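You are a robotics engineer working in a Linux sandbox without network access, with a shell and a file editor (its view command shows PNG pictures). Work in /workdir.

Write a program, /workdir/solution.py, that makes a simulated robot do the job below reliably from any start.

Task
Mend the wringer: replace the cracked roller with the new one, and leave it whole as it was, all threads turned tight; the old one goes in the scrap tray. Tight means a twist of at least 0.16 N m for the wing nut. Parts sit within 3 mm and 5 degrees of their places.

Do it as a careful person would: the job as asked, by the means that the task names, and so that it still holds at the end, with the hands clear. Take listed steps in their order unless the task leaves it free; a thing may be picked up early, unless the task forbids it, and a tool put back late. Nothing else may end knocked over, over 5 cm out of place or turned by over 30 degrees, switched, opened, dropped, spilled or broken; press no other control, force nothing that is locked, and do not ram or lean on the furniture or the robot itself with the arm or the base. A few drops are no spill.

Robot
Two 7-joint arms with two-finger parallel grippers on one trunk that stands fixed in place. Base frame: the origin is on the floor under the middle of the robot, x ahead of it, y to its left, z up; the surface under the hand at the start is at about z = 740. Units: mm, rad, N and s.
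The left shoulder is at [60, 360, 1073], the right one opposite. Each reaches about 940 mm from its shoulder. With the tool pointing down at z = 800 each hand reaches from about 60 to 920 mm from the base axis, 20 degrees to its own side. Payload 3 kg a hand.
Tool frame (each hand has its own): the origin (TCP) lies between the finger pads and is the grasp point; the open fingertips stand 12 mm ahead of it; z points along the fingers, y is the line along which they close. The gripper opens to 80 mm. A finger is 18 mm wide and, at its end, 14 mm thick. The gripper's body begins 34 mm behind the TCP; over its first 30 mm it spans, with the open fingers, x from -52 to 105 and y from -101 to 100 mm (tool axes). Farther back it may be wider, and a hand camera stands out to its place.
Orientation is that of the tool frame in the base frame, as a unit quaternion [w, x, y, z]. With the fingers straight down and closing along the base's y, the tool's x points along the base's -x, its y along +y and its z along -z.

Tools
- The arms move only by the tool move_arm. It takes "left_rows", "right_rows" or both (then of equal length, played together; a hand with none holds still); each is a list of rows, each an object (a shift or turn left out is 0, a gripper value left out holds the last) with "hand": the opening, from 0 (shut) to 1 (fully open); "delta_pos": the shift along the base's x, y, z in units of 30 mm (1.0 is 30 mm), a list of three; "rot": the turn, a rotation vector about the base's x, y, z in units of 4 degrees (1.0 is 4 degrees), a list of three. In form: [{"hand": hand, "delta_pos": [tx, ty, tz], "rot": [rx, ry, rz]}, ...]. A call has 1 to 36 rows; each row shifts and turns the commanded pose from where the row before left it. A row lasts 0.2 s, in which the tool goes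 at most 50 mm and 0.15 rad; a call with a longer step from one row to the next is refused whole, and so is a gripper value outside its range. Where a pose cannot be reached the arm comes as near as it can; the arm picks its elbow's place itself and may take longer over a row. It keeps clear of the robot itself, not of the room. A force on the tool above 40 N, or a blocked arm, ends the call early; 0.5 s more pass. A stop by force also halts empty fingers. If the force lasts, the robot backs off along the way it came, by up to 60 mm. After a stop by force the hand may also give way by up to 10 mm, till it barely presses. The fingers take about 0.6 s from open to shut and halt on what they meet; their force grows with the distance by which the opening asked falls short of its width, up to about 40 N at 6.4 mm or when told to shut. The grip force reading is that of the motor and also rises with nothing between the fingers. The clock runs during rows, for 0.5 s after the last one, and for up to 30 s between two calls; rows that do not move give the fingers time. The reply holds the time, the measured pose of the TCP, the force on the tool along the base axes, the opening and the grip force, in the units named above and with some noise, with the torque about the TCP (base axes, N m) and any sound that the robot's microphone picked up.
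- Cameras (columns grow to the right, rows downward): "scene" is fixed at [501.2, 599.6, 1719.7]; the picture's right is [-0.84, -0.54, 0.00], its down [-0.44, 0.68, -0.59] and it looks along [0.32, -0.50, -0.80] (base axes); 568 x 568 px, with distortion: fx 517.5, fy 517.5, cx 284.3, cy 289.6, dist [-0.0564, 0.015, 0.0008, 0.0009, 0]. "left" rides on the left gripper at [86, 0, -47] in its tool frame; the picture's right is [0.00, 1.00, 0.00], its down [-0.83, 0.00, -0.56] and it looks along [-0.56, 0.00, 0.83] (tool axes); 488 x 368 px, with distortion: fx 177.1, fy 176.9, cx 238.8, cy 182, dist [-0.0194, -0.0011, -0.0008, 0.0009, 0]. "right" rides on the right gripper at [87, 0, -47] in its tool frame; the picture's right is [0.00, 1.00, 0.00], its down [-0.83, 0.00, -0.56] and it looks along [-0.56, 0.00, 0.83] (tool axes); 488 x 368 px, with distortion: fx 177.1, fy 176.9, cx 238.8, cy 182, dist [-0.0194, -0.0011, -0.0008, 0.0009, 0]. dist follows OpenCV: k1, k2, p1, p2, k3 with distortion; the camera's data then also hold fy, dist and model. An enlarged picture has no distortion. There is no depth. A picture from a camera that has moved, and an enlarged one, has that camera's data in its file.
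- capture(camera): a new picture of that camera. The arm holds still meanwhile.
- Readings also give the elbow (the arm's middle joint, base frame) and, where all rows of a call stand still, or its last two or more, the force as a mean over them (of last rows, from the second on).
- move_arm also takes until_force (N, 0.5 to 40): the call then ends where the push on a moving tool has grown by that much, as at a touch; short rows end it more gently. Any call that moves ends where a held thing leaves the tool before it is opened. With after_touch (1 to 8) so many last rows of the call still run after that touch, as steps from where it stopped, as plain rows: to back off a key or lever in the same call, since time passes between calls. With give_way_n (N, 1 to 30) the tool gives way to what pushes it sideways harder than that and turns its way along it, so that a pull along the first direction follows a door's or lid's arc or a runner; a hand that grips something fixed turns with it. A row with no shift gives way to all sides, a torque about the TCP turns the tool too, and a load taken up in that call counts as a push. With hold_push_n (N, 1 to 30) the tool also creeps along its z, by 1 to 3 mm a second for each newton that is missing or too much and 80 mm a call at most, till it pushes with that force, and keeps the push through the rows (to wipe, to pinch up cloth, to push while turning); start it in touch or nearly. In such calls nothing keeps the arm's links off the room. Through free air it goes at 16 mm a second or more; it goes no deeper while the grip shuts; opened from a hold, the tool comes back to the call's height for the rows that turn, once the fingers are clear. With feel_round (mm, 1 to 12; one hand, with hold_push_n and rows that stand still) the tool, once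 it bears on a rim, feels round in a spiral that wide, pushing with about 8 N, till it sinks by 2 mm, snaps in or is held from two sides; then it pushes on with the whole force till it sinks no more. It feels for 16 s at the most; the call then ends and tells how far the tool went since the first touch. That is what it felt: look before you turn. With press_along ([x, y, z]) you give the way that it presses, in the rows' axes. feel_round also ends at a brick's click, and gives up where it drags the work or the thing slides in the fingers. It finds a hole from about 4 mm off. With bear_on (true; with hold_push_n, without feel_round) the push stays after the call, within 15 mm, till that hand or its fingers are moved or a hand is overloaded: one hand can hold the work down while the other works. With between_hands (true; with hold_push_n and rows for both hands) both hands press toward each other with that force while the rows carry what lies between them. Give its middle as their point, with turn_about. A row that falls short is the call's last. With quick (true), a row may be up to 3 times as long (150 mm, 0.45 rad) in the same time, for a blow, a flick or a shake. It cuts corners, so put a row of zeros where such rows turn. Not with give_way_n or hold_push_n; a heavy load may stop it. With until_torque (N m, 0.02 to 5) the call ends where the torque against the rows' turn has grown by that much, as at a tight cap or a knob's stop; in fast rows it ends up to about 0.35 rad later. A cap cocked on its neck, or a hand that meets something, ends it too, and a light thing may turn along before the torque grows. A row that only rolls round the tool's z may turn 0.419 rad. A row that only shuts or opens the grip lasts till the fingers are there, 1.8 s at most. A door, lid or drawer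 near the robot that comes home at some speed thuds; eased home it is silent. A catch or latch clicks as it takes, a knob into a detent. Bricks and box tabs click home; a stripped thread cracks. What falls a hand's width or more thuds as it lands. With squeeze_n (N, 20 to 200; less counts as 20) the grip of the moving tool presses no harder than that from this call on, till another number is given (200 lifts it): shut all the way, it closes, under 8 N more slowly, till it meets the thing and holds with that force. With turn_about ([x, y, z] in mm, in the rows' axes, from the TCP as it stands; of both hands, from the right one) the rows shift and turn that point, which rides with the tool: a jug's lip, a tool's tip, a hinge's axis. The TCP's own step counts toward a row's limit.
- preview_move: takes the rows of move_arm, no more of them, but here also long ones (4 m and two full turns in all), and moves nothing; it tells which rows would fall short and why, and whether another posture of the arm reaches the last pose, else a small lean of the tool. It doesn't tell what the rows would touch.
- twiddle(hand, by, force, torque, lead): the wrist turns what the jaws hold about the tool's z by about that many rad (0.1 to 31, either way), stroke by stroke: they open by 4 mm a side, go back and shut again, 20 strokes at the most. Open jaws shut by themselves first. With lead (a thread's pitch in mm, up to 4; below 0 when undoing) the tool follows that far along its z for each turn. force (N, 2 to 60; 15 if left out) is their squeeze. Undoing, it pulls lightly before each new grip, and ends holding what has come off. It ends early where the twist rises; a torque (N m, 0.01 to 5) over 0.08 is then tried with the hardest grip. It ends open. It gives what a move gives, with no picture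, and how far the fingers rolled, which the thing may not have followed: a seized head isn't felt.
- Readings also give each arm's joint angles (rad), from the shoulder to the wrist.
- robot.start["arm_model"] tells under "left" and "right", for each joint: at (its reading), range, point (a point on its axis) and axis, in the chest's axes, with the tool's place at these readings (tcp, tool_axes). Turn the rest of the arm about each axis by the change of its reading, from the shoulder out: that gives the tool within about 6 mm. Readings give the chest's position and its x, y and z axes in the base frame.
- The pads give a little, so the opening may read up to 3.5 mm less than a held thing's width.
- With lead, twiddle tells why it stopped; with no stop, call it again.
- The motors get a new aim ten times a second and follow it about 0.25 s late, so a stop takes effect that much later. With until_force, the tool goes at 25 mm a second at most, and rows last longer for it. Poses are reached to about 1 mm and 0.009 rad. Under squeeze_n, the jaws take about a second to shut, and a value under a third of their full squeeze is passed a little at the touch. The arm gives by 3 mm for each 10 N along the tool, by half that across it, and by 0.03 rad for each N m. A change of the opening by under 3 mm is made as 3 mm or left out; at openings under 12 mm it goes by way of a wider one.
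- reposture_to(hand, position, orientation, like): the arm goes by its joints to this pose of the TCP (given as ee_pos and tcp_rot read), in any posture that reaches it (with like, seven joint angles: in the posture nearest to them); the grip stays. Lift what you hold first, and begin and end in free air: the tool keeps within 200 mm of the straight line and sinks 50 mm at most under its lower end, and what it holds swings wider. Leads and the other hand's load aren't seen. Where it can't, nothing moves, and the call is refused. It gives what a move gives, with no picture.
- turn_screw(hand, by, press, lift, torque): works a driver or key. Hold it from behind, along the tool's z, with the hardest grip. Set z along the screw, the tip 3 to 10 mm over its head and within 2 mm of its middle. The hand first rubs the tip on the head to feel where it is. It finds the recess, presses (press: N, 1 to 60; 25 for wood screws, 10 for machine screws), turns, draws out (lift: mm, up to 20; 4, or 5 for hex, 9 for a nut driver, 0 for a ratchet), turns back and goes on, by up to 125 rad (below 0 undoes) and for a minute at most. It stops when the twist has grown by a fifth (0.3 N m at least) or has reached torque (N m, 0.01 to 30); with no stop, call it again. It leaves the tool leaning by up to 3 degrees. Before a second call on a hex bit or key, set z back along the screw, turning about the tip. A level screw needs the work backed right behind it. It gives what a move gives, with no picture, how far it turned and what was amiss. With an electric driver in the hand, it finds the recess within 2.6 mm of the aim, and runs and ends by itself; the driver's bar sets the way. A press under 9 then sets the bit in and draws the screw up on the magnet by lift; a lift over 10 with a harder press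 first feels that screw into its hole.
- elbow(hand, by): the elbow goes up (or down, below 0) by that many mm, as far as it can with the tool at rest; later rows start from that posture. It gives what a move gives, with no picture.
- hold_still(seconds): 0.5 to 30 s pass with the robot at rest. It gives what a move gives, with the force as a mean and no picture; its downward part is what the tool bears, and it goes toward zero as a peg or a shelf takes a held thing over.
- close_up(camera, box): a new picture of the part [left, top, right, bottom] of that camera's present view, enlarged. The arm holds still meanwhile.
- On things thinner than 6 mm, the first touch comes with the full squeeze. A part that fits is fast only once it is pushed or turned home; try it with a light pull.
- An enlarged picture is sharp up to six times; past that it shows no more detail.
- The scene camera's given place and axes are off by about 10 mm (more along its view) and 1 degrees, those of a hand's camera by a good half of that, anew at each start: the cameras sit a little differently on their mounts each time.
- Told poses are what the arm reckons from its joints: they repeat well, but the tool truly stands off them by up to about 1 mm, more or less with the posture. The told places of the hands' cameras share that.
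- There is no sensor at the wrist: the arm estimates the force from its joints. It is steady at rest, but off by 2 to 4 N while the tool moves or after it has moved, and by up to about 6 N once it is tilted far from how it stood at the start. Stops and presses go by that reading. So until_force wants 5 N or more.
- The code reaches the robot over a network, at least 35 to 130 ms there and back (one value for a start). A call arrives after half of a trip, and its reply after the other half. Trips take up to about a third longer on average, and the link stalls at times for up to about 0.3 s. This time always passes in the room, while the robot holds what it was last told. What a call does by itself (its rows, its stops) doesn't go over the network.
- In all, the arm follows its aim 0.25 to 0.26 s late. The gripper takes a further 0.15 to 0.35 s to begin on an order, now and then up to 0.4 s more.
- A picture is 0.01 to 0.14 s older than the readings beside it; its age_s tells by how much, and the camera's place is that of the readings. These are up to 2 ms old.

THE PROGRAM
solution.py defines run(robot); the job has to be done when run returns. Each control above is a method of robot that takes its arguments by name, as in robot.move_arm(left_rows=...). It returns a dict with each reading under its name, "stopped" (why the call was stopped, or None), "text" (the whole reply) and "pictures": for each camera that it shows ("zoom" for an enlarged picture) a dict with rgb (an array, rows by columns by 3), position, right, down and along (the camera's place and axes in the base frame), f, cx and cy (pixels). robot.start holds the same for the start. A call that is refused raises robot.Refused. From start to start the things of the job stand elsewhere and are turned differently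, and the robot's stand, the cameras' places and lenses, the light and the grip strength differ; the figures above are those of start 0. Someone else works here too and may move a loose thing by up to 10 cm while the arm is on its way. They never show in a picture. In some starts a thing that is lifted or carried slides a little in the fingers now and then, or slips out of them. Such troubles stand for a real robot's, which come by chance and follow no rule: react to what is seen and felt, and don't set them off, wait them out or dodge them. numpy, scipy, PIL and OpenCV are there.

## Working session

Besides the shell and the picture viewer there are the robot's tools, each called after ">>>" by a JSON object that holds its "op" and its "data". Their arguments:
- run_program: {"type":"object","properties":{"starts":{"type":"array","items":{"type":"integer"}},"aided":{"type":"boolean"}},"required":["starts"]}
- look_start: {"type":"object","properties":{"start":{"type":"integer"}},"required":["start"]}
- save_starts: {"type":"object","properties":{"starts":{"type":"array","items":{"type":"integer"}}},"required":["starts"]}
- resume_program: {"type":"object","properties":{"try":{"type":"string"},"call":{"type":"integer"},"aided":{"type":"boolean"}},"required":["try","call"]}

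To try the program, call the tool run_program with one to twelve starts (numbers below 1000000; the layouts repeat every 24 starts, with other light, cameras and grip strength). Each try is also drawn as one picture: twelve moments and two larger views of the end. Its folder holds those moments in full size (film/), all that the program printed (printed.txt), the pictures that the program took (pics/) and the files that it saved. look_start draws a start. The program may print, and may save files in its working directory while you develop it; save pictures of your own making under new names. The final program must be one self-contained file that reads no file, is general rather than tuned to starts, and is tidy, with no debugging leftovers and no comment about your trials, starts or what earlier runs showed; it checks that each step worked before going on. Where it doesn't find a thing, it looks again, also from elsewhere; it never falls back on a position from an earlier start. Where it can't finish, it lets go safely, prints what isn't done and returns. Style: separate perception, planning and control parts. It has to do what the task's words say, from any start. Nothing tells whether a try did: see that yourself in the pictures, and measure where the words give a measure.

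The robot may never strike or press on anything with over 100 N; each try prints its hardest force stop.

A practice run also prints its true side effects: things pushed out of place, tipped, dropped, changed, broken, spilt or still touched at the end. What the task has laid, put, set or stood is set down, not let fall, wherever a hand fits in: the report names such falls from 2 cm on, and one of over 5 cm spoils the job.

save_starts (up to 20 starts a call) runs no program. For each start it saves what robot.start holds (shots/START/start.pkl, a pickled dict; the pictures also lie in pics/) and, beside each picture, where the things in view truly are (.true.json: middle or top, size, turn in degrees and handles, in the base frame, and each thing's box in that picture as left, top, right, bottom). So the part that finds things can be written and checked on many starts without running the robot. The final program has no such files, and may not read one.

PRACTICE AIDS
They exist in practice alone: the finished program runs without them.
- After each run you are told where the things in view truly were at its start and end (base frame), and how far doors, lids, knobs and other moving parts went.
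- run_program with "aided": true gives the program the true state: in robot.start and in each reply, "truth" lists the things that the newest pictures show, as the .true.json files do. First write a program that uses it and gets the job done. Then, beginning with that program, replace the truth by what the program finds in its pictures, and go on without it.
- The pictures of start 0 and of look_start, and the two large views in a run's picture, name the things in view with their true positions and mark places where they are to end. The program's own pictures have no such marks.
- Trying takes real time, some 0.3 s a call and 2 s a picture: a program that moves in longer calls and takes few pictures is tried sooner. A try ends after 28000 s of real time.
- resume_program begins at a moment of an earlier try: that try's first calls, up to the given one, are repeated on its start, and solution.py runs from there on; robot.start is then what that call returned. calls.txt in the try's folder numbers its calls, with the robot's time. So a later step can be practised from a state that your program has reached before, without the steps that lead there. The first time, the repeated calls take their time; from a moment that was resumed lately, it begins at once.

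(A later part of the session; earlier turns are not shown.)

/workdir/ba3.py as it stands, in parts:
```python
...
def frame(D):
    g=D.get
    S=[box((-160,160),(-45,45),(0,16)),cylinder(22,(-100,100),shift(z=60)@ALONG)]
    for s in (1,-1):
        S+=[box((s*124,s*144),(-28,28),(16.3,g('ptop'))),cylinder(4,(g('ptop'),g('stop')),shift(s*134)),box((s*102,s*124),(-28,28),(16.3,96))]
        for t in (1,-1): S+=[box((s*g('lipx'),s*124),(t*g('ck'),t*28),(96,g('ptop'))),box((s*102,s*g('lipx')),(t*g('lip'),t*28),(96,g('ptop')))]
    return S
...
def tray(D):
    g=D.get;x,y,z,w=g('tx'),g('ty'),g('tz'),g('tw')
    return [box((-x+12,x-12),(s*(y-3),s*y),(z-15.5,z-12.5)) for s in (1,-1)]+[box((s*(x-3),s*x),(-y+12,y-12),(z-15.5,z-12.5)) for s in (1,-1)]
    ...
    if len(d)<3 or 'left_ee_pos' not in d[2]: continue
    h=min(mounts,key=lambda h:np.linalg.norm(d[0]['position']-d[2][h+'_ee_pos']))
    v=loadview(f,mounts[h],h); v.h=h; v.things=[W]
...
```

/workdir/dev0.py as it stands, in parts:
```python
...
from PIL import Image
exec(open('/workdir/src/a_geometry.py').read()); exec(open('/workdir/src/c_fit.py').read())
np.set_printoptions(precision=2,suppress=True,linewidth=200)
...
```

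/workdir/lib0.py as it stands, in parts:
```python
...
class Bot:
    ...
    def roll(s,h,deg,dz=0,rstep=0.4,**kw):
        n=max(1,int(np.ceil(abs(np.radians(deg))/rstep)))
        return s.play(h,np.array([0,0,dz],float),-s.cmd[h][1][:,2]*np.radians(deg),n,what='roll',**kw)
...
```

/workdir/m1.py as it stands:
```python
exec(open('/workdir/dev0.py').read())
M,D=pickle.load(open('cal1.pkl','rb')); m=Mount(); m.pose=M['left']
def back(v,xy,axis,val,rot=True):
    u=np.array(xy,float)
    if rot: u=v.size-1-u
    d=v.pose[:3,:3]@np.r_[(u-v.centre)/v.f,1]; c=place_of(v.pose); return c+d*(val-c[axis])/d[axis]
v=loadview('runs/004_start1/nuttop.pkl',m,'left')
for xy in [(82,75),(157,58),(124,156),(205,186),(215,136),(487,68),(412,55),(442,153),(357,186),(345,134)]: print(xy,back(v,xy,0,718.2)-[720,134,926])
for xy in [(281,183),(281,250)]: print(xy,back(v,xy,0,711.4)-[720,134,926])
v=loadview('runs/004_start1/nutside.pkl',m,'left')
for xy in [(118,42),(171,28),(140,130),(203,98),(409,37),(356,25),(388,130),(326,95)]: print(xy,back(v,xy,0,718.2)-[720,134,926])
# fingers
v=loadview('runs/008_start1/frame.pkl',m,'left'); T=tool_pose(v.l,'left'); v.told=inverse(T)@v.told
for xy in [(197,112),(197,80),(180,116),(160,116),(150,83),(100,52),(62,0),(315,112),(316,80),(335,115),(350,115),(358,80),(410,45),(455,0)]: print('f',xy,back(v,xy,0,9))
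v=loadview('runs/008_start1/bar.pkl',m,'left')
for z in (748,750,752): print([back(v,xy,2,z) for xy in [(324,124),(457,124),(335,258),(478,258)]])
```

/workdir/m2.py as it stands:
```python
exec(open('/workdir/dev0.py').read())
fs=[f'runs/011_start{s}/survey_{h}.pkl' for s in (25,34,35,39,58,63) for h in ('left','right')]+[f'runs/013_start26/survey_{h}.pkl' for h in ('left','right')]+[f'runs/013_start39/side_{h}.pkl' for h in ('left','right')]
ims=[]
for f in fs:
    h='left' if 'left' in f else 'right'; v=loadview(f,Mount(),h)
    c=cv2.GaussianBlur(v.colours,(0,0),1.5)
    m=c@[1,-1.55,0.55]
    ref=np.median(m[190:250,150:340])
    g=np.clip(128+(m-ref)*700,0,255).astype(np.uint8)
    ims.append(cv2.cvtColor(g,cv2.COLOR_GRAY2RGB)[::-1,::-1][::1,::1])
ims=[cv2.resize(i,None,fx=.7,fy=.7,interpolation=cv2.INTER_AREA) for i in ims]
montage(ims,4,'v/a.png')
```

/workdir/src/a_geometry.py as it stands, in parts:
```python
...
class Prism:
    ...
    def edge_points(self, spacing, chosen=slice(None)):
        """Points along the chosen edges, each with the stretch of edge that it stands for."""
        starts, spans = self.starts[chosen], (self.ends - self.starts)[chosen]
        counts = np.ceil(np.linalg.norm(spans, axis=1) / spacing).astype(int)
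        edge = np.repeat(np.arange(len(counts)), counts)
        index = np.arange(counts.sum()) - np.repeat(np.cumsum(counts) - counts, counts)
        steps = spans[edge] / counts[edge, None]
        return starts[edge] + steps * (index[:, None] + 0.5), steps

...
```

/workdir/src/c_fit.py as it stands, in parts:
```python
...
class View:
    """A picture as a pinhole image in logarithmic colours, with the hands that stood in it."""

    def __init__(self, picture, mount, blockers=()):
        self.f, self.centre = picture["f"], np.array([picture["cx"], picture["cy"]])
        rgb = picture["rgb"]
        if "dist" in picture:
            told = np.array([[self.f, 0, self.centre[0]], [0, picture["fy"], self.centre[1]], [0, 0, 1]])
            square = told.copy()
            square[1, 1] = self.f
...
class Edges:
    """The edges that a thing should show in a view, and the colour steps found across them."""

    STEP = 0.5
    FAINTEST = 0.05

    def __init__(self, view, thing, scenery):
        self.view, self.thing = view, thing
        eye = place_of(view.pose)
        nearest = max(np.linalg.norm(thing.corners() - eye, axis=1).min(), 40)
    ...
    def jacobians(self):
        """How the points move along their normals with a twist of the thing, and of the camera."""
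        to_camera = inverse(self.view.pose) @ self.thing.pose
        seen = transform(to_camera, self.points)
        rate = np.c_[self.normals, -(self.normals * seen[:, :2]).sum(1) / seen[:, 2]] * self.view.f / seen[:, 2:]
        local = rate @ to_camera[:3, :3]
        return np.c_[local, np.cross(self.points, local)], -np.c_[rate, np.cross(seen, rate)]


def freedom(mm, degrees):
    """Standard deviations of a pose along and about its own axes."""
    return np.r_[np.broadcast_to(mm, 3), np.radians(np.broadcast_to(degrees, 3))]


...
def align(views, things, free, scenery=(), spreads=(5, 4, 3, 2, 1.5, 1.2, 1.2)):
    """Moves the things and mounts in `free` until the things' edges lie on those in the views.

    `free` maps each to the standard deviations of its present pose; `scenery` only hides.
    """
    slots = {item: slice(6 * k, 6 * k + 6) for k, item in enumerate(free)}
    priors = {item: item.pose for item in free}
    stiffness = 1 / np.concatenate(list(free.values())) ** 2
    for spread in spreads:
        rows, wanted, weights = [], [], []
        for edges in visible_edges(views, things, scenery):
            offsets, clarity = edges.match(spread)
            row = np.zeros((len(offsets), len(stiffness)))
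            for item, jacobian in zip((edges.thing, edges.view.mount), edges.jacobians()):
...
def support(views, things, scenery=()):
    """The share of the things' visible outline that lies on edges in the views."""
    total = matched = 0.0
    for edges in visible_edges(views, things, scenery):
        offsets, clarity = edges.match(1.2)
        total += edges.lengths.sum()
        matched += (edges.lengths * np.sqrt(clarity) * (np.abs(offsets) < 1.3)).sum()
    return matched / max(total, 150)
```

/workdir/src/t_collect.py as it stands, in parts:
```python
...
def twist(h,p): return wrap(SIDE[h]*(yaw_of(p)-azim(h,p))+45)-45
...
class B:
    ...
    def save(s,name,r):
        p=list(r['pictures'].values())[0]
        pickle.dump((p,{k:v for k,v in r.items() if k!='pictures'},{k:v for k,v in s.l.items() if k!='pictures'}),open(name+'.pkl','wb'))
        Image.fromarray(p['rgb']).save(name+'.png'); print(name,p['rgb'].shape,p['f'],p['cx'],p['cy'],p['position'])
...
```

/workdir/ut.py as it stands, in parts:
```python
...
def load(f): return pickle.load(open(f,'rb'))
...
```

View /workdir/v/a.png

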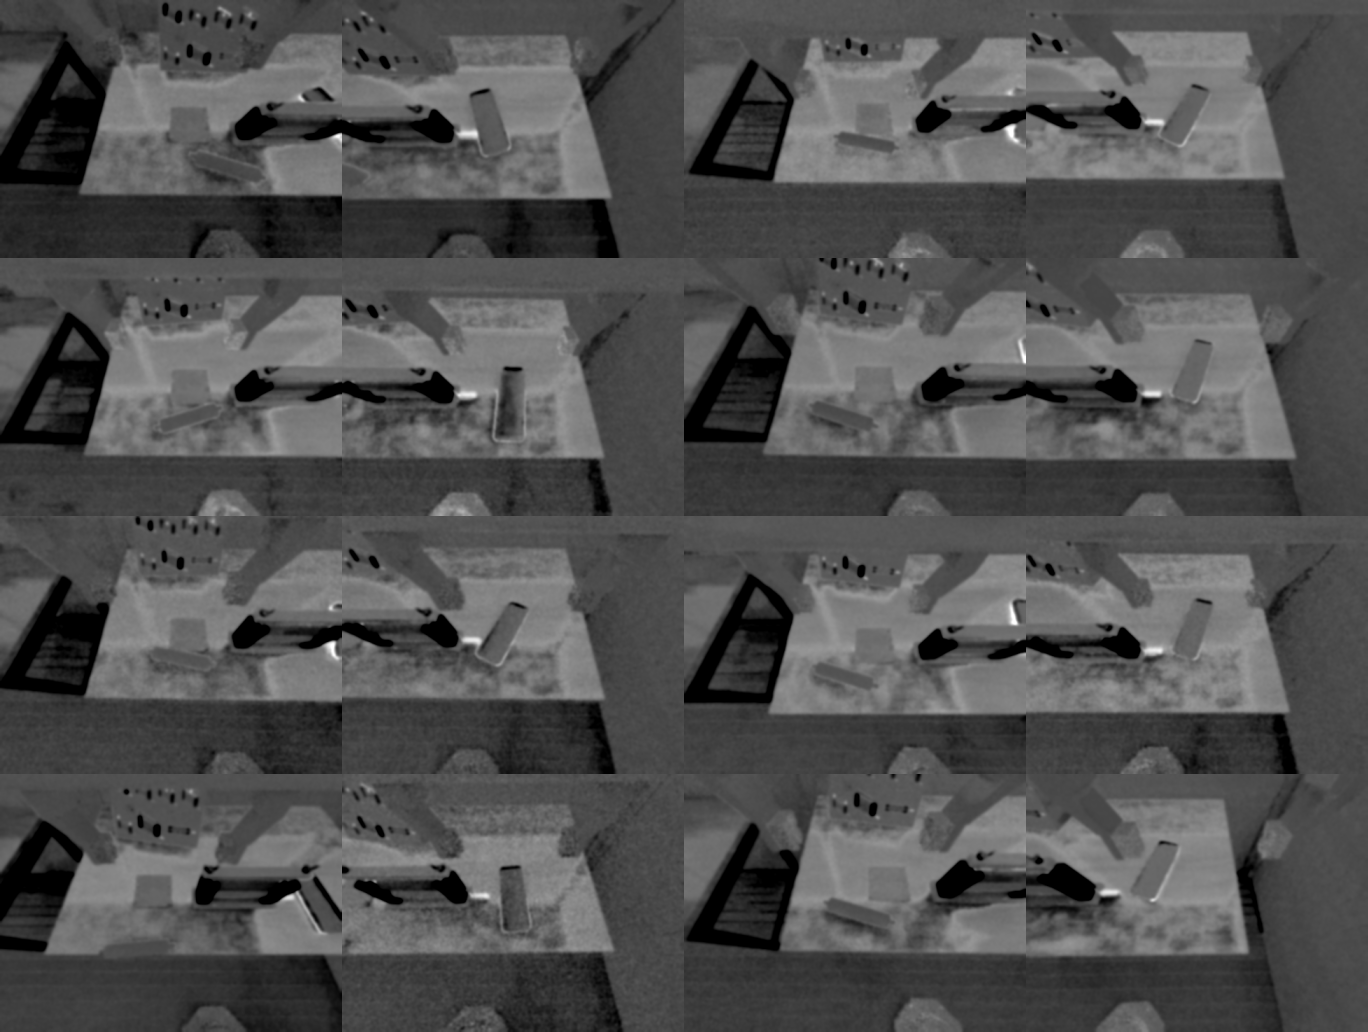

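```bash
mkdir -p /workdir/old && cd /workdir && cp -r src old/src0 && sed -i "s#/workdir/src/#/workdir/old/src0/#g" dev0.py && mv dev0.py ba*.py m1.py m2.py old/ && rm src/* && cd src && cat > 1_geometry.py <<'EOF'
"""Mend a wringer: take it apart, swap the cracked roller for the new one, and build it up again.

Lengths are in mm and angles in degrees. A pose is a 4 x 4 matrix in the base frame. In a
part's own frame, x runs along the part and z points up.
"""
import itertools
from dataclasses import dataclass

import cv2
import numpy as np
from scipy.spatial.transform import Rotation


class Setback(Exception):
    """An attempt went wrong, and may be made again."""


class Failure(Exception):
    """The job cannot be finished."""


# ======================================================================================
# Geometry
# ======================================================================================

X, Y, Z = np.eye(3)


def make_pose(position, rotation):
    pose = np.eye(4)
    pose[:3, :3], pose[:3, 3] = rotation, position
    return pose


def shift(x=0.0, y=0.0, z=0.0):
    return make_pose((x, y, z), np.eye(3))


def from_twist(twist):
    return make_pose(twist[:3], Rotation.from_rotvec(twist[3:], degrees=True).as_matrix())


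def to_twist(pose):
    return np.r_[pose[:3, 3], Rotation.from_matrix(pose[:3, :3]).as_rotvec(degrees=True)]


def turn(axis, angle):
    return from_twist(np.r_[0, 0, 0, angle * axis])


def inverse(pose):
    return make_pose(-pose[:3, :3].T @ pose[:3, 3], pose[:3, :3].T)


def transform(pose, points):
    return np.asarray(points, float) @ pose[:3, :3].T + pose[:3, 3]


def place_of(pose):
    return pose[:3, 3].copy()


def raised(pose, height):
    return shift(z=height) @ pose


def heading(pose):
    """The direction of a pose's x axis, seen from above."""
    return np.degrees(np.arctan2(pose[1, 0], pose[0, 0]))


def angle_between(first, second):
    return np.degrees(np.arccos(np.clip(first @ second, -1, 1)))


def separation(first, second):
    return np.linalg.norm(place_of(first) - place_of(second))


def wrap(angle, period=360.0):
    return (angle + period / 2) % period - period / 2


def unit(vectors):
    return vectors / np.maximum(np.linalg.norm(vectors, axis=-1, keepdims=True), 1e-9)


def prism(polygon, span, pose=np.eye(4)):
    """The two rings of corners of a convex, counter-clockwise polygon drawn out along z."""
    return transform(pose, [np.c_[polygon, np.full(len(polygon), z)] for z in span])


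def box(xs, ys, zs):
    (x0, x1), (y0, y1) = sorted(xs), sorted(ys)
    return prism([(x0, y0), (x1, y0), (x1, y1), (x0, y1)], zs)


def cylinder(radius, span, pose=np.eye(4)):
    angles = np.linspace(0, 2 * np.pi, 32, endpoint=False)
    return prism(radius * np.c_[np.cos(angles), np.sin(angles)], span, pose)


class Shape:
    """A union of prisms, kept as the planes of their faces and as their edges."""

    def __init__(self, prisms):
        self.prisms = prisms
        normals, anchors, starts, ends, faces, self.first_faces = [], [], [], [], [], []
        for bottom, top in prisms:
            first, count = len(normals), len(bottom)
            this, after = np.arange(count), np.roll(np.arange(count), -1)
            up = unit(top[0] - bottom[0])
            self.first_faces.append(first)
            normals += [*unit(np.cross(bottom[after] - bottom, up)), -up, up]
            anchors += [*bottom, bottom[0], top[0]]
            starts += [*bottom, *top, *bottom[after]]
            ends += [*bottom[after], *top[after], *top[after]]
            faces += [*(first + np.c_[np.tile(this, 3), np.r_[np.repeat([count, count + 1], count), after]])]
        self.normals, self.starts, self.faces = np.array(normals), np.array(starts), np.array(faces)
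        self.offsets = (self.normals * anchors).sum(1)
        self.spans = np.array(ends) - self.starts
        self.sharp = (self.normals[self.faces[:, 0]] * self.normals[self.faces[:, 1]]).sum(1) < 0.85
        self.skeleton = np.r_[self.starts[::2], self.edge_points(self.sharp, 12)[0]]
        self.radius = np.linalg.norm(self.starts, axis=1).max()

    def distances(self, points):
        """About how far each point lies outside each prism; negative inside."""
        return np.maximum.reduceat(points @ self.normals.T - self.offsets, self.first_faces, axis=-1)

    def edge_points(self, chosen, spacing):
        """Points along the chosen edges, each with the stretch of edge that it stands for."""
        starts, spans = self.starts[chosen], self.spans[chosen]
        counts = np.ceil(np.linalg.norm(spans, axis=1) / spacing).astype(int)
        edge = np.repeat(np.arange(len(counts)), counts)
        index = np.arange(counts.sum()) - np.repeat(np.cumsum(counts) - counts, counts)
        steps = spans[edge] / counts[edge, None]
        return starts[edge] + steps * (index[:, None] + 0.5), steps

    def outline(self, eye, spacing):
        """Points on the silhouette and the creases that face an eye, but not on seams."""
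        facing = (self.normals @ eye > self.offsets)[self.faces]
        points, steps = self.edge_points((facing[:, 0] != facing[:, 1]) | (self.sharp & facing[:, 0]), spacing)
        alone = (self.distances(points) < 0.2).sum(1) == 1
        return points[alone], steps[alone]

    def hides(self, eye, points):
        """Which points lie behind the shape, seen from an eye."""
        rate = ((points - eye) @ self.normals.T).astype(np.float32)
        rate[np.abs(rate) < 1e-6] = 1e-6
        crossing = (self.offsets - 0.15 - self.normals @ eye).astype(np.float32) / rate
        enter = np.maximum.reduceat(np.where(rate < 0, crossing, 0), self.first_faces, axis=1)
        leave = np.minimum.reduceat(np.where(rate > 0, crossing, 1), self.first_faces, axis=1)
        return (enter < np.minimum(leave, 1)).any(1)


class Thing:
    """A shape and where it is."""

    def __init__(self, shape, pose):
        self.shape, self.pose = shape, pose

    def points(self):
        return transform(self.pose, self.shape.skeleton)

    def distance(self, points):
        return self.shape.distances(transform(inverse(self.pose), points)).min(-1)

    def hides(self, eye, points):
        to_local = inverse(self.pose)
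        return self.shape.hides(transform(to_local, eye), transform(to_local, points))

    def nears(self, other, margin):
        if separation(self.pose, other.pose) > self.shape.radius + other.shape.radius + margin:
            return False
        return self.distance(other.points()).min() < margin or other.distance(self.points()).min() < margin
EOF
cat > 2_parts.py <<'EOF'


# ======================================================================================
# The things of the job
# ======================================================================================

TABLE_HEIGHT = 740.0
BOTH = (1, -1)
LYING = turn(Y, 90)
STUD_X, STUD_TOP = 134.0, 182.0
THREAD_PITCH = 1.25

FRAME = Shape(
    [box((-160, 160), (-45, 45), (0, 16)), cylinder(22, (-100, 100), shift(z=60) @ LYING)]
    + [solid for end in BOTH for solid in (
        box((end * 124, end * 144), (-28, 28), (16.3, 140)),
        box((end * 102, end * 124), (-28, 28), (16.3, 96)),
        cylinder(4, (140, STUD_TOP - 0.7), shift(end * STUD_X)))]
    + [solid for end in BOTH for side in BOTH for solid in (
        box((end * 106, end * 124), (side * 15.5, side * 28), (96, 140)),
        box((end * 102, end * 106), (side * 9, side * 28), (96, 140)))])
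CRANK_ROOM = Shape([box((-240, -144), (-20, 20), (0, 70))])


@dataclass(frozen=True, eq=False)
class Kind:
    """What is known of a sort of part."""

    shape: Shape
    tint: tuple             # weights of log red, green and blue by which it stands out from the table
    patch: tuple            # length, width and height of the area that shows this tint from above
    foot: float             # height of its origin above the table
    width: float = 0.0      # between the fingers
    grip_height: float = 0.0
    entry: float = 0.0      # how far above its seat it is clear of the wringer
    round: bool = False


ROLLER_SHAPE = Shape([cylinder(22, (-100, 100), LYING), cylinder(8, (-122, 122), LYING)])
NEW_ROLLER = Kind(ROLLER_SHAPE, (0, 0.2, 0.8), (200, 42, 0), 22, width=44, grip_height=7, entry=58, round=True)
OLD_ROLLER = Kind(ROLLER_SHAPE, (0, 1.5, -1), (200, 42, 0), 22, width=44, grip_height=7, entry=58, round=True)
YOKE = Kind(
    Shape([box((-107, 107), (-11, 11), (7, 23))]
          + [box((end * 107, end * 123), (-13, 13), (-23, 23)) for end in BOTH]),
    (1.6, -0.9, -0.3), (246, 22, 21), 23, width=22, grip_height=18, entry=28)
BAR = Kind(
    Shape([box((-152, 152), (-17, 17), (-8, 8))]
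          + [cylinder(5, (8.25, 8.26), shift(end * STUD_X)) for end in BOTH]),
    (0.3, 1, -0.3), (304, 34, 8), 8, width=34, grip_height=6.5, entry=24)
NUT = Kind(
    Shape([cylinder(9, (-11, 0)), cylinder(4.6, (0.25, 0.26))]
          + [prism([(7, -8.5), (18.2, -2.9), (21.2, 9.4), (13.2, 11.3), (7, -0.5)], (-2, 2),
                   turn(Z, angle) @ turn(X, 90)) for angle in (0, 180)]),
    (-0.3, 1.5, -1.1), (24, 14, 0), 11, width=18, grip_height=3.5, entry=7)
TRAY = Kind(
    Shape([box((-133, 133), (side * 47.5, side * 49.5), (0, 24)) for side in BOTH]
          + [box((end * 142.5, end * 144.5), (-38, 38), (0, 24)) for end in BOTH]),
    (-1, 0, 1), (286, 96, 18), 0)
RACK = Kind(Shape([box((-75, 75), (-72, 72), (0, 6))]), (0.3, 1, -0.3), (146, 146, 6), 0)


class Part(Thing):
    """A loose thing. Its seat is its pose in the wringer's frame when that is whole."""

    def __init__(self, name, kind, seat=None):
        super().__init__(kind.shape, None)
        self.name, self.kind, self.seat = name, kind, seat


class World:
    """Everything that has been found so far."""

    def __init__(self):
        self.frame = Thing(FRAME, None)
        self.nuts = [Part(f"{name} wing nut", NUT, shift(end * STUD_X, 0, 186))
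                     for name, end in (("left", 1), ("right", -1))]
        self.bar = Part("pressure bar", BAR, shift(z=166))
        self.yoke = Part("bearing yoke", YOKE, shift(z=135))
        self.old_roller = Part("cracked roller", OLD_ROLLER, shift(z=104))
        self.new_roller = Part("new roller", NEW_ROLLER, shift(z=104))
        self.tray = Part("scrap tray", TRAY)
        self.rack = Part("rack", RACK)
        self.built_in = [*self.nuts, self.bar, self.yoke, self.old_roller]
        self.table = None

    @property
    def table_height(self):
        return TABLE_HEIGHT if self.frame.pose is None else self.frame.pose[2, 3]

    def things(self, *without):
        every = [self.frame, *self.built_in, self.new_roller, self.tray, self.rack]
        return [thing for thing in every if thing.pose is not None and thing not in without]

    def whole_wringer(self):
        """The shape of the wringer as it stands at first."""
        return Shape(FRAME.prisms + [transform(part.seat, solid)
                                     for part in self.built_in for solid in part.shape.prisms])

    def set_wringer(self, pose):
        self.frame.pose = pose
        for part in self.built_in:
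            part.pose = self.seat_of(part)

    def seat_of(self, part):
        return self.frame.pose @ part.seat

    def seat_error(self, part):
        """How far a part is from its seat, and by what angle; it may lie either way round."""
        error = inverse(self.seat_of(part)) @ part.pose
        slant = angle_between(error[:3, 2], Z) if not part.kind.round else 0
        swing = angle_between(np.abs(error[:3, 0]), X) if part.kind is not NUT else 0
        return np.linalg.norm(place_of(error)), max(slant, swing)

    def in_tray(self, part):
        ends = transform(inverse(self.tray.pose) @ part.pose, [100 * X, -100 * X])
        return bool((np.abs(ends) < (135, 35, 34)).all())
EOF
cat > 3_perception.py <<'EOF'


# ======================================================================================
# Perception
# ======================================================================================

GOOD_SUPPORT = 0.5


class Mount:
    """How a camera truly sits, relative to its told pose."""

    def __init__(self, pose=np.eye(4)):
        self.pose = pose


def told_pose(picture):
    axes = np.c_[picture["right"], picture["down"], picture["along"]]
    return make_pose(picture["position"], Rotation.from_matrix(axes).as_matrix())


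class View:
    """A picture as a pinhole image in logarithmic colours, with the hands that stood in it."""

    def __init__(self, picture, mount, hands=()):
        self.f, self.centre = picture["f"], np.array([picture["cx"], picture["cy"]])
        rgb = picture["rgb"]
        if "dist" in picture:
            lenses = [np.array([[self.f, 0, self.centre[0]], [0, fy, self.centre[1]], [0, 0, 1]])
                      for fy in (picture["fy"], self.f)]
            rgb = cv2.undistort(rgb, lenses[0], np.array(picture["dist"], float), None, lenses[1])
        self.colours = cv2.GaussianBlur(np.log(rgb.astype(np.float32) + 30), (0, 0), 0.7)
        self.size = np.array(rgb.shape[1::-1])
        self.told, self.mount, self.hands = told_pose(picture), mount, list(hands)

    @property
    def pose(self):
        return self.told @ self.mount.pose

    def project(self, points):
        """The pixels of base-frame points, and whether they lie inside the picture."""
        local = transform(inverse(self.pose), points)
        pixels = self.centre + self.f * local[..., :2] / np.maximum(local[..., 2:], 1e-3)
        return pixels, (local[..., 2] > 15) & ((pixels > 3) & (pixels < self.size - 4)).all(-1)

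    def sees(self, points, things=()):
        seen = self.project(points)[1]
        for thing in [*self.hands, *things]:
            if seen.any():
                seen[seen] = ~thing.hides(place_of(self.pose), points[seen])
        return seen

    def sample(self, pixels):
        """The colours at a two-dimensional array of pixels."""
        return cv2.remap(self.colours, np.clip(pixels, -9, 9999).astype(np.float32), None,
                         cv2.INTER_LINEAR, borderMode=cv2.BORDER_REPLICATE)

    def tint_map(self, grid, tint):
        """The tint at a grid of points, with NaN where they are not seen."""
        values = self.sample(self.project(grid)[0]) @ np.float32(tint)
        return np.where(self.sees(grid), values, np.nan)


class Edges:
    """The edges that a thing should show in a view, and the colour steps found across them."""

    FAINTEST = 0.05

    def __init__(self, view, thing, others):
        self.view, self.thing = view, thing
        eye = place_of(view.pose)
        nearest = max(thing.distance(eye), 40)
        points, steps = thing.shape.outline(transform(inverse(thing.pose), eye), np.clip(6 * nearest / view.f, 0.8, 6))
        seen = view.sees(transform(thing.pose, points), others)
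        self.points, steps = points[seen], steps[seen]
        self.to_camera = inverse(view.pose) @ thing.pose
        self.seen_from_camera = transform(self.to_camera, self.points)
        self.scales = view.f / self.seen_from_camera[:, 2]
        self.pixels = view.project(transform(thing.pose, self.points))[0]
        along = view.project(transform(thing.pose, self.points + steps))[0] - self.pixels
        self.lengths = np.minimum(np.linalg.norm(along, axis=1), 10)
        self.tangents = unit(along)
        self.normals = self.tangents[:, ::-1] * [1, -1]

    def spreads(self, doubt):
        """A doubt in mm, as pixels at each point."""
        return np.clip(doubt * self.scales, 1.2, 30)

    def match(self, spreads):
        """For each point, the offset of the likeliest colour step, and how clear that is (0 to 1)."""
        half = int(5 * spreads.max()) + 4
        offsets = np.arange(-half, half + 1) / 2
        lines = self.pixels[:, None] + offsets[:, None] * self.normals[:, None]
        colours = sum(self.view.sample(lines + aside * self.tangents[:, None]) for aside in (-1.5, 0, 1.5)) / 3
        strength = np.linalg.norm(colours[:, 4:] - colours[:, :-4], axis=2)
        offsets, before, middle, after = offsets[3:-3], strength[:, :-2], strength[:, 1:-1], strength[:, 2:]
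        peaks = (middle >= before) & (middle > after) & (middle > self.FAINTEST)
        likelihood = peaks * np.sqrt(middle) * np.exp(-0.5 * (offsets / spreads[:, None]) ** 2)
        best = np.arange(len(middle)), likelihood.argmax(1)
        bend = np.minimum(before[best] - 2 * middle[best] + after[best], -1e-6)
        found = offsets[best[1]] + np.clip((before[best] - after[best]) / bend / 4, -0.5, 0.5)
        return found, peaks[best] * np.minimum(middle[best] / 0.2, 1)

    def jacobians(self):
        """How the points move along their normals with a twist of the thing, and of the camera."""
        seen = self.seen_from_camera
        rate = np.c_[self.normals, -(self.normals * seen[:, :2]).sum(1) / seen[:, 2]] * self.scales[:, None]
        local = rate @ self.to_camera[:3, :3]
        return np.c_[local, np.radians(np.cross(self.points, local))], -np.c_[rate, np.radians(np.cross(seen, rate))]


def freedom(mm, degrees):
    """Standard deviations of a pose along and about its own axes."""
    return np.r_[np.broadcast_to(mm, 3), np.broadcast_to(degrees, 3)].astype(float)


def visible_edges(views, things, scenery):
    found = [Edges(view, thing, [*things, *scenery]) for view in views for thing in things]
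    return [edges for edges in found if len(edges.points)]


def align(views, things, free, doubt, scenery=(), rounds=8):
    """Moves the things and mounts in `free` until the things' edges lie on those in the views.

    `free` maps each of them to the standard deviations of its present pose, `doubt` is how far
    off the edges may be at first, and `scenery` is what may hide them.
    """
    slots = {item: slice(6 * k, 6 * k + 6) for k, item in enumerate(free)}
    priors = {item: item.pose for item in free}
    stiffness = 1 / np.concatenate(list(free.values())) ** 2
    for reach in np.geomspace(doubt, 0.3, rounds):
        terms = []
        for edges in visible_edges(views, things, scenery):
            spreads = edges.spreads(reach)
            offsets, clarity = edges.match(spreads)
            rows = np.zeros((len(offsets), len(stiffness)))
            for item, jacobian in zip((edges.thing, edges.view.mount), edges.jacobians()):
                if item in slots:
                    rows[:, slots[item]] = jacobian
            terms.append((rows, offsets, spreads, clarity * edges.lengths / 8))
        if not terms:
            return
        rows, offsets, spreads, weights = map(np.concatenate, zip(*terms))
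        drift = np.concatenate([to_twist(inverse(priors[item]) @ item.pose) for item in free])
        step = np.zeros(len(stiffness))
        for tolerance in (2, 1, 0.7, 0.5, 0.5):
            misfit = (offsets - rows @ step) / (tolerance * spreads)
            weighted = rows.T * weights * (1.2 / spreads) / (1 + misfit ** 2) ** 2
            step = np.linalg.solve(weighted @ rows + np.diag(stiffness), weighted @ offsets - stiffness * drift)
        for item, slot in slots.items():
            item.pose = item.pose @ from_twist(step[slot])


def support(views, things, scenery=()):
    """The share of the things' visible outline that lies on edges in the views."""
    total = matched = 0.0
    for edges in visible_edges(views, things, scenery):
        spreads = edges.spreads(0.3)
        offsets, clarity = edges.match(spreads)
        total += edges.lengths.sum()
        matched += (edges.lengths * np.sqrt(clarity) * (np.abs(offsets) < spreads)).sum()
    return matched / max(total, 150)


def best_fit(views, shape, guesses, leeway, doubt, scenery=()):
    """Fits a shape from each of several poses; gives the best pose and its support."""
    fits = [(None, 0.0)]
    for guess in guesses:
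        thing = Thing(shape, guess)
        align(views, [thing], {thing: leeway}, doubt, scenery)
        fits.append((thing.pose, support(views, [thing], scenery)))
    return max(fits, key=lambda fit: fit[1])


def level_grid(centre, radius, height, cell):
    axis = np.arange(-radius, radius + cell / 2, cell)
    xs, ys = np.meshgrid(centre[0] + axis, centre[1] + axis)
    return np.dstack([xs, ys, np.full(xs.shape, height)])


def peaks_of(scores, apart, count):
    """The indices of the highest local maxima of a map."""
    tops = np.argwhere((scores == cv2.dilate(scores, np.ones((apart, apart), np.uint8))) & (scores > 0))
    return sorted(map(tuple, tops), key=lambda index: -scores[index])[:count]


def patch_masks(length, width, cell, angle):
    """Averaging masks for a turned rectangle, and for a strip beside each of its four sides."""
    gap = 4 + 0.1 * width
    grid = level_grid((0, 0), cell * np.ceil((np.hypot(length, width) / 2 + gap + 12) / cell), 0, cell)
    x, y = np.moveaxis(transform(turn(Z, -angle), grid)[..., :2], -1, 0)
    along, across = np.abs(x) < length / 2, np.abs(y) < width / 2
    masks = [along & across]
    masks += [along & (np.abs(side * y - width / 2 - gap - 5) < 5) for side in BOTH]
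    masks += [across & (np.abs(end * x - length / 2 - gap - 5) < 5) for end in BOTH]
    return [np.float32(mask / mask.sum()) for mask in masks]


def spot(view, kind, centre, radius, floor, count=3):
    """Poses at which a part may lie on a level floor: where its tint stands out as its outline would."""
    length, width, height = kind.patch
    cell = min(4.0, width / 7)
    grid = level_grid(centre, radius + length / 2, floor + kind.foot + height, cell)
    tint = view.tint_map(grid, kind.tint)
    unseen = np.isnan(tint)
    if unseen.all():
        return []
    tint[unseen] = np.median(tint[~unseen])
    angles = np.arange(0, 180, np.clip(np.degrees(0.6 * width / length), 4, 20))
    scores = []
    for angle in angles:
        inside, *around = [cv2.filter2D(tint, -1, mask) for mask in patch_masks(length, width, cell, angle)]
        scores.append(inside - (np.mean(around, axis=0) + np.max(around, axis=0)) / 2)
    best, which = np.max(scores, axis=0), np.argmax(scores, axis=0)
    return [shift(*grid[index][:2], floor + kind.foot) @ turn(Z, angles[which[index]])
            for index in peaks_of(best, int(40 / cell) | 1, count) if best[index] > 0.1]


def spot_wringer(views):
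    """Poses at which the wringer may stand: where two green posts rise at the right distance."""
    cell, heights = 5, TABLE_HEIGHT + np.arange(30, 140, 20)
    column = 0
    for height in heights:
        grid = level_grid((700, 0), 450, height, cell)
        green = np.array([view.tint_map(grid, (-1, 1, 0)) for view in views])
        votes = np.where(np.isnan(green), 0.25, np.clip(green / 0.25, 0, 1))
        column = column + np.float32(votes.min(0) * ((~np.isnan(green)).sum(0) > 1))
    column = cv2.GaussianBlur(column, (0, 0), 2)
    posts = [(column[index], grid[index][:2]) for index in peaks_of(column, 9, 6)]
    guesses = []
    for (strength, first), (other_strength, second) in itertools.combinations(posts, 2):
        span = (first - second) * np.sign(first[1] - second[1])
        if abs(np.linalg.norm(span) - 246) < 45:
            pose = shift(*(first + second) / 2, TABLE_HEIGHT) @ turn(Z, np.degrees(np.arctan2(span[1], span[0])))
            guesses.append((strength * other_strength, pose))
    return [pose for _, pose in sorted(guesses, key=lambda guess: -guess[0])[:2]]


def find_table(views, frame):
    """The outline of the table top around the wringer, as a convex polygon."""
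    cell = 6
    grid = level_grid(place_of(frame.pose), 900, frame.pose[2, 3], cell)
    distance = frame.distance(grid.reshape(-1, 3)).reshape(grid.shape[:2])
    votes = np.zeros(grid.shape[:2], np.float32)
    for view in views:
        warmth = view.tint_map(grid, (1, -1.35, 0.35))
        beside = warmth[(distance > 40) & (distance < 140) & ~np.isnan(warmth)]
        if len(beside) > 200:
            votes += np.nan_to_num(np.clip(warmth - np.percentile(beside, 65) + 0.09, -0.03, 0.06))
    wood = cv2.morphologyEx(np.uint8(cv2.GaussianBlur(votes, (0, 0), 1) > 0.005), cv2.MORPH_OPEN, np.ones((7, 7)))
    labels = cv2.connectedComponents(wood | (distance < 60))[1]
    top = labels == labels.flat[distance.argmin()]
    return cv2.convexHull(np.float32(grid[top][:, :2]))[:, 0]
EOF
cd /workdir && cat > dev.py <<'EOF'
import pickle, sys, glob, time, json
from PIL import Image
for _f in sorted(glob.glob('/workdir/src/[0-9]*.py')): exec(compile(open(_f).read(),_f,'exec'))
np.set_printoptions(precision=2,suppress=True,linewidth=200)
def tool_of(l,h):
    w,x,y,z=l[h+'_tcp_rot']; return make_pose(l[h+'_ee_pos'],Rotation.from_quat([x,y,z,w]).as_matrix())
def _fing(gap):
    g=gap/2
    return Shape([box((-52,38),(-101,101),(-64,-34))]+[prism([(g+1,12),(g+1,-34),(g+34,-34),(g+30,-14),(g+18,12)],(-10,10),turn(Z,90*s)@turn(X,90)) for s in (1,-1)])
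def loadview(f,mount,h):
    d=pickle.load(open(f,'rb')); l=d[2]
    v=View(d[0],mount,[Thing(_fing(l[h+'_finger_gap']),tool_of(l,h))]); v.name=f; v.l=l; v.truth=d[1].get('truth'); return v
def overlay(v,things,scenery=(),sc=1,rot=True):
    im=np.clip(np.exp(v.colours)-30,0,255).astype(np.uint8); im=cv2.resize(im,None,fx=sc,fy=sc,interpolation=cv2.INTER_CUBIC)
    for e in visible_edges([v],things,scenery):
        s=e.spreads(.3); o,c=e.match(s)
        for p,oo,cc,ss in zip(e.pixels,o,c,s):
            q=np.round(((p+.5)*sc-.5)*16).astype(int)
            cv2.circle(im,tuple(map(int,q)),12,(0,255,255) if cc>0 and abs(oo)<ss else (255,0,255),-1,cv2.LINE_AA,4)
    return np.ascontiguousarray(im[::-1,::-1]) if rot else im
def montage(ims,cols,out):
    h=max(i.shape[0] for i in ims); w=max(i.shape[1] for i in ims); M=np.zeros((h*((len(ims)+cols-1)//cols),w*cols,3),np.uint8)
    for k,i in enumerate(ims): M[h*(k//cols):h*(k//cols)+i.shape[0],w*(k%cols):w*(k%cols)+i.shape[1]]=i
    Image.fromarray(M).save(out)
def layout(s):
    th={}
    for c in ['scene','left','right']:
        for t in json.load(open(f'/workdir/shots/{s%24}/pics/000_{c}.true.json'))['things']: th[t['name']]=t
    return th
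EOF
cat > t1.py <<'EOF'
exec(open('/workdir/dev.py').read())
sets=[(s,'013',('survey','side')) for s in (25,26,35,39)]+[(s,'011',('survey',)) for s in (25,34,35,39,42,49,58,59,63,66)]
for s,r,names in sets:
    t0=time.time(); L=layout(s); w=World(); M={h:Mount() for h in ('left','right')}
    vs=[loadview(f'runs/{r}_start{s}/{n}_{h}.pkl',M[h],h) for n in names for h in M]
    c=L['pressure bar']['centre']; W0=shift(c[0],c[1],740)@turn(Z,90)
    g=spot_wringer(vs); print(s,[to_twist(inverse(W0)@p)[[0,1,5]] for p in g],end=' ')
    if not g: continue
    th=Thing(w.whole_wringer(),g[0]); align(vs,[th],{th:freedom((15,15,2),(.3,.3,5)),**{m:freedom(8,.6) for m in M.values()}},15)
    print(to_twist(inverse(W0)@th.pose),'sup %.2f'%support(vs,[th]))
    w.set_wringer(th.pose); poly=find_table(vs,w.frame)-c[:2]; print('   table',poly.min(0),poly.max(0),len(poly),end=' ')
    for part,name,v in ((w.new_roller,'new roller',vs[0]),(w.tray,'scrap',vs[1]),(w.rack,None,vs[0])):
        gs=spot(v,part.kind,place_of(v.pose)+[150,0,0],400,740)
        p,sup=best_fit([v],part.shape,gs,freedom((10,10,3),(1,2,10)),8,w.things())
        if p is None: print(part.name,'none'); continue
        if name: t=L[name]; cc=t.get('centre',t.get('top')); print('|',part.name[:3],len(gs),place_of(p)-cc,'%.1f'%wrap(heading(p)-t['yaw'],180),'%.2f'%sup,end=' ')
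        else: print('| rack',len(gs),place_of(p)-c,'%.0f %.2f'%(heading(p),sup),'%.1fs'%(time.time()-t0))
EOF
python3 t1.py
```

```text
25 [array([-0.  , 17.5 ,  1.06]), array([152.5 , 147.5 ,  82.18])] [-0.13 12.85 -1.05 -0.22 -0.14  2.65] sup 0.39
   table [-222.85 -702.13] [569.15 707.87] 16 | new 3 [10.74 -5.9   0.1 ] -0.6 0.56 | scr 3 [-2.46 -1.7  -3.08] 0.0 0.67 | rack 3 [  55.39  316.21 -166.29] -0 0.73 1.8s
26 [array([-242.5 ,   50.  ,  -14.93]), array([ 0. , 17.5, -1.1])] [-237.46   48.43   -0.28    0.05    0.07  -17.34] sup 0.33
   table [-270.43 -801.46] [713.57 662.54] 9 | new 3 [ 0.32  3.99 -0.14] -0.3 0.99 | scr 3 [ 6.95  1.71 -4.42] -2.1 0.76 | rack 3 [  39.16  321.93 -165.92] 0 0.83 1.6s
35 [array([-252.5 ,   80.  ,  -26.05]), array([-255.  ,   15.  ,    4.97])] [-253.37   80.43    0.2     0.12    0.05  -25.94] sup 0.35
   table [-266.43 -721.37] [819.57 646.63] 11 | new 3 [-1.67 -2.27  0.01] -0.4 0.97 | scr 3 [-9.89 10.53 -6.58] -0.1 0.89 | rack 3 [  38.67  313.13 -166.36] 95 0.62 1.6s
39 [array([-7.5 , 25.  ,  2.08]), array([-265.  ,  -52.5 ,   31.14])] [-3.24 21.1  -0.45 -0.13 -0.1   0.3 ] sup 0.46
   table [-237.1  -693.24] [632.9  704.76] 22 | new 3 [16.68 17.59  0.12] -0.9 0.52 | scr 3 [-21.05  -6.49  -4.16] 2.5 0.72 | rack 3 [ 125.52  620.4  -166.06] 89 0.46 1.5s
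25 [array([10., 20.,  0.])] [11.37 21.61 -1.17 -0.17 -0.09 -0.22] sup 0.43
   table [-219.61 -696.63] [662.39 701.37] 10 | new 3 [ 9.3  -1.53  0.12] -0.1 0.55 | scr 3 [15.11  3.35 -3.93] 1.7 0.82 | rack 3 [  50.    312.05 -166.08] -0 0.66 1.4s
34 [array([ 2.5 , 17.5 , -3.12]), array([-232.5 ,  -60.  ,   41.08])] [-0.42 16.22 -0.45 -0.11  0.01 -1.45] sup 0.54
   table [-232.22 -672.42] [643.78 671.58] 14 | new 3 [-10.7   -2.49  -0.32] -0.1 0.93 | scr 3 [ 1.59  1.16 -5.74] 1.2 0.80 | rack 3 [  56.73  583.77 -165.92] 15 0.31 1.2s
35 [array([-0.  , 27.5 , -1.06])] [-4.3  26.03 -1.2  -0.18  0.02 -1.98] sup 0.44
   table [-224.03 -670.3 ] [543.97 679.7 ] 12 | new 3 [-5.89 -0.07  1.39] -0.7 1.00 | scr 3 [-11.56   5.82  -5.86] 0.4 0.84 | rack 3 [  32.37  317.2  -165.65] 90 0.79 1.3s
39 [array([ 0., 30.,  0.])] [ 0.35 27.07 -1.35 -0.11  0.01 -0.1 ] sup 0.43
   table [-225.07 -695.65] [548.93 696.35] 12 | new 3 [ 2.93 10.65  0.31] -0.2 0.54 | scr 3 [-1.22 -2.68 -2.67] 0.2 0.76 | rack 3 [  41.29  308.81 -166.82] 0 0.71 1.2s
42 [array([-2.5, 15. ,  0. ]), array([-232.5 ,  -92.5 ,   49.29])] [-4.01  3.04  0.1  -0.15 -0.1   1.57] sup 0.60
   table [-219.04 -706.01] [842.96 805.99] 13 | new 3 [-6.87 -8.04  0.35] 0.2 0.79 | scr 3 [ -5.78 -10.57  -3.52] -0.5 0.81 | rack 3 [ 442.82  493.27 -165.98] 17 0.46 1.3s
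49 [array([-5.  , 17.5 , -1.06]), array([-110.  ,  -90.  ,   27.65])] [-0.02 10.53 -0.96 -0.08  0.15 -0.99] sup 0.56
   table [-220.53 -702.02] [889.47 797.98] 10 | new 3 [-6.4  -0.   -0.12] 0.7 0.86 | scr 3 [20.33  6.46 -3.33] -1.2 0.83 | rack 3 [  31.9   319.94 -166.25] 0 0.82 1.3s
58 [array([-0.  , 27.5 , -1.06]), array([-240.  ,  -65.  ,   42.14])] [ 1.72 24.45  0.05  0.06  0.04 -1.6 ] sup 0.39
   table [-228.45 -682.28] [839.55 859.72] 14 | new 3 [-7.47  1.77  0.92] -0.1 0.97 | scr 3 [-14.16  -1.2   -4.87] 0.0 0.85 | rack 3 [  31.1   320.05 -166.02] 88 0.79 1.5s
59 [array([ 2.5 , 15.  , -2.16]), array([ 70.  , 122.5 , -59.98])] [ 9.34 12.74 -1.01 -0.26  0.1  -2.02] sup 0.54
   table [-216.74 -674.66] [887.26 693.34] 14 | new 3 [-5.1  11.19  0.21] -1.1 0.95 | scr 3 [ 9.03 11.44 -3.28] -0.9 0.76 | rack 3 [  36.13  326.75 -166.37] 93 0.61 1.4s
63 [array([ 0.  , 20.  , -2.12])] [ 5.33 17.19 -1.92 -0.34  0.11 -1.08] sup 0.56
   table [-221.19 -684.67] [606.81 683.33] 10 | new 3 [-11.16   5.85   0.4 ] -0.8 0.94 | scr 3 [-4.14  1.23 -4.02] 1.6 0.81 | rack 3 [  26.48  327.03 -165.79] -1 0.83 1.5s
66 [array([ 0.  , 20.  , -2.12]), array([-222.5 ,  -80.  ,   50.19])] [ 7.49 12.73 -1.36 -0.03 -0.03 -0.98] sup 0.63
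   table [-222.73 -706.51] [857.27 757.49] 17 | new 3 [-7.67 10.08  0.78] -1.3 0.92 | scr 3 [22.36 -4.32 -3.24] 0.4 0.76 | rack 3 [  32.93  329.26 -166.13] -1 0.79 1.3s
```

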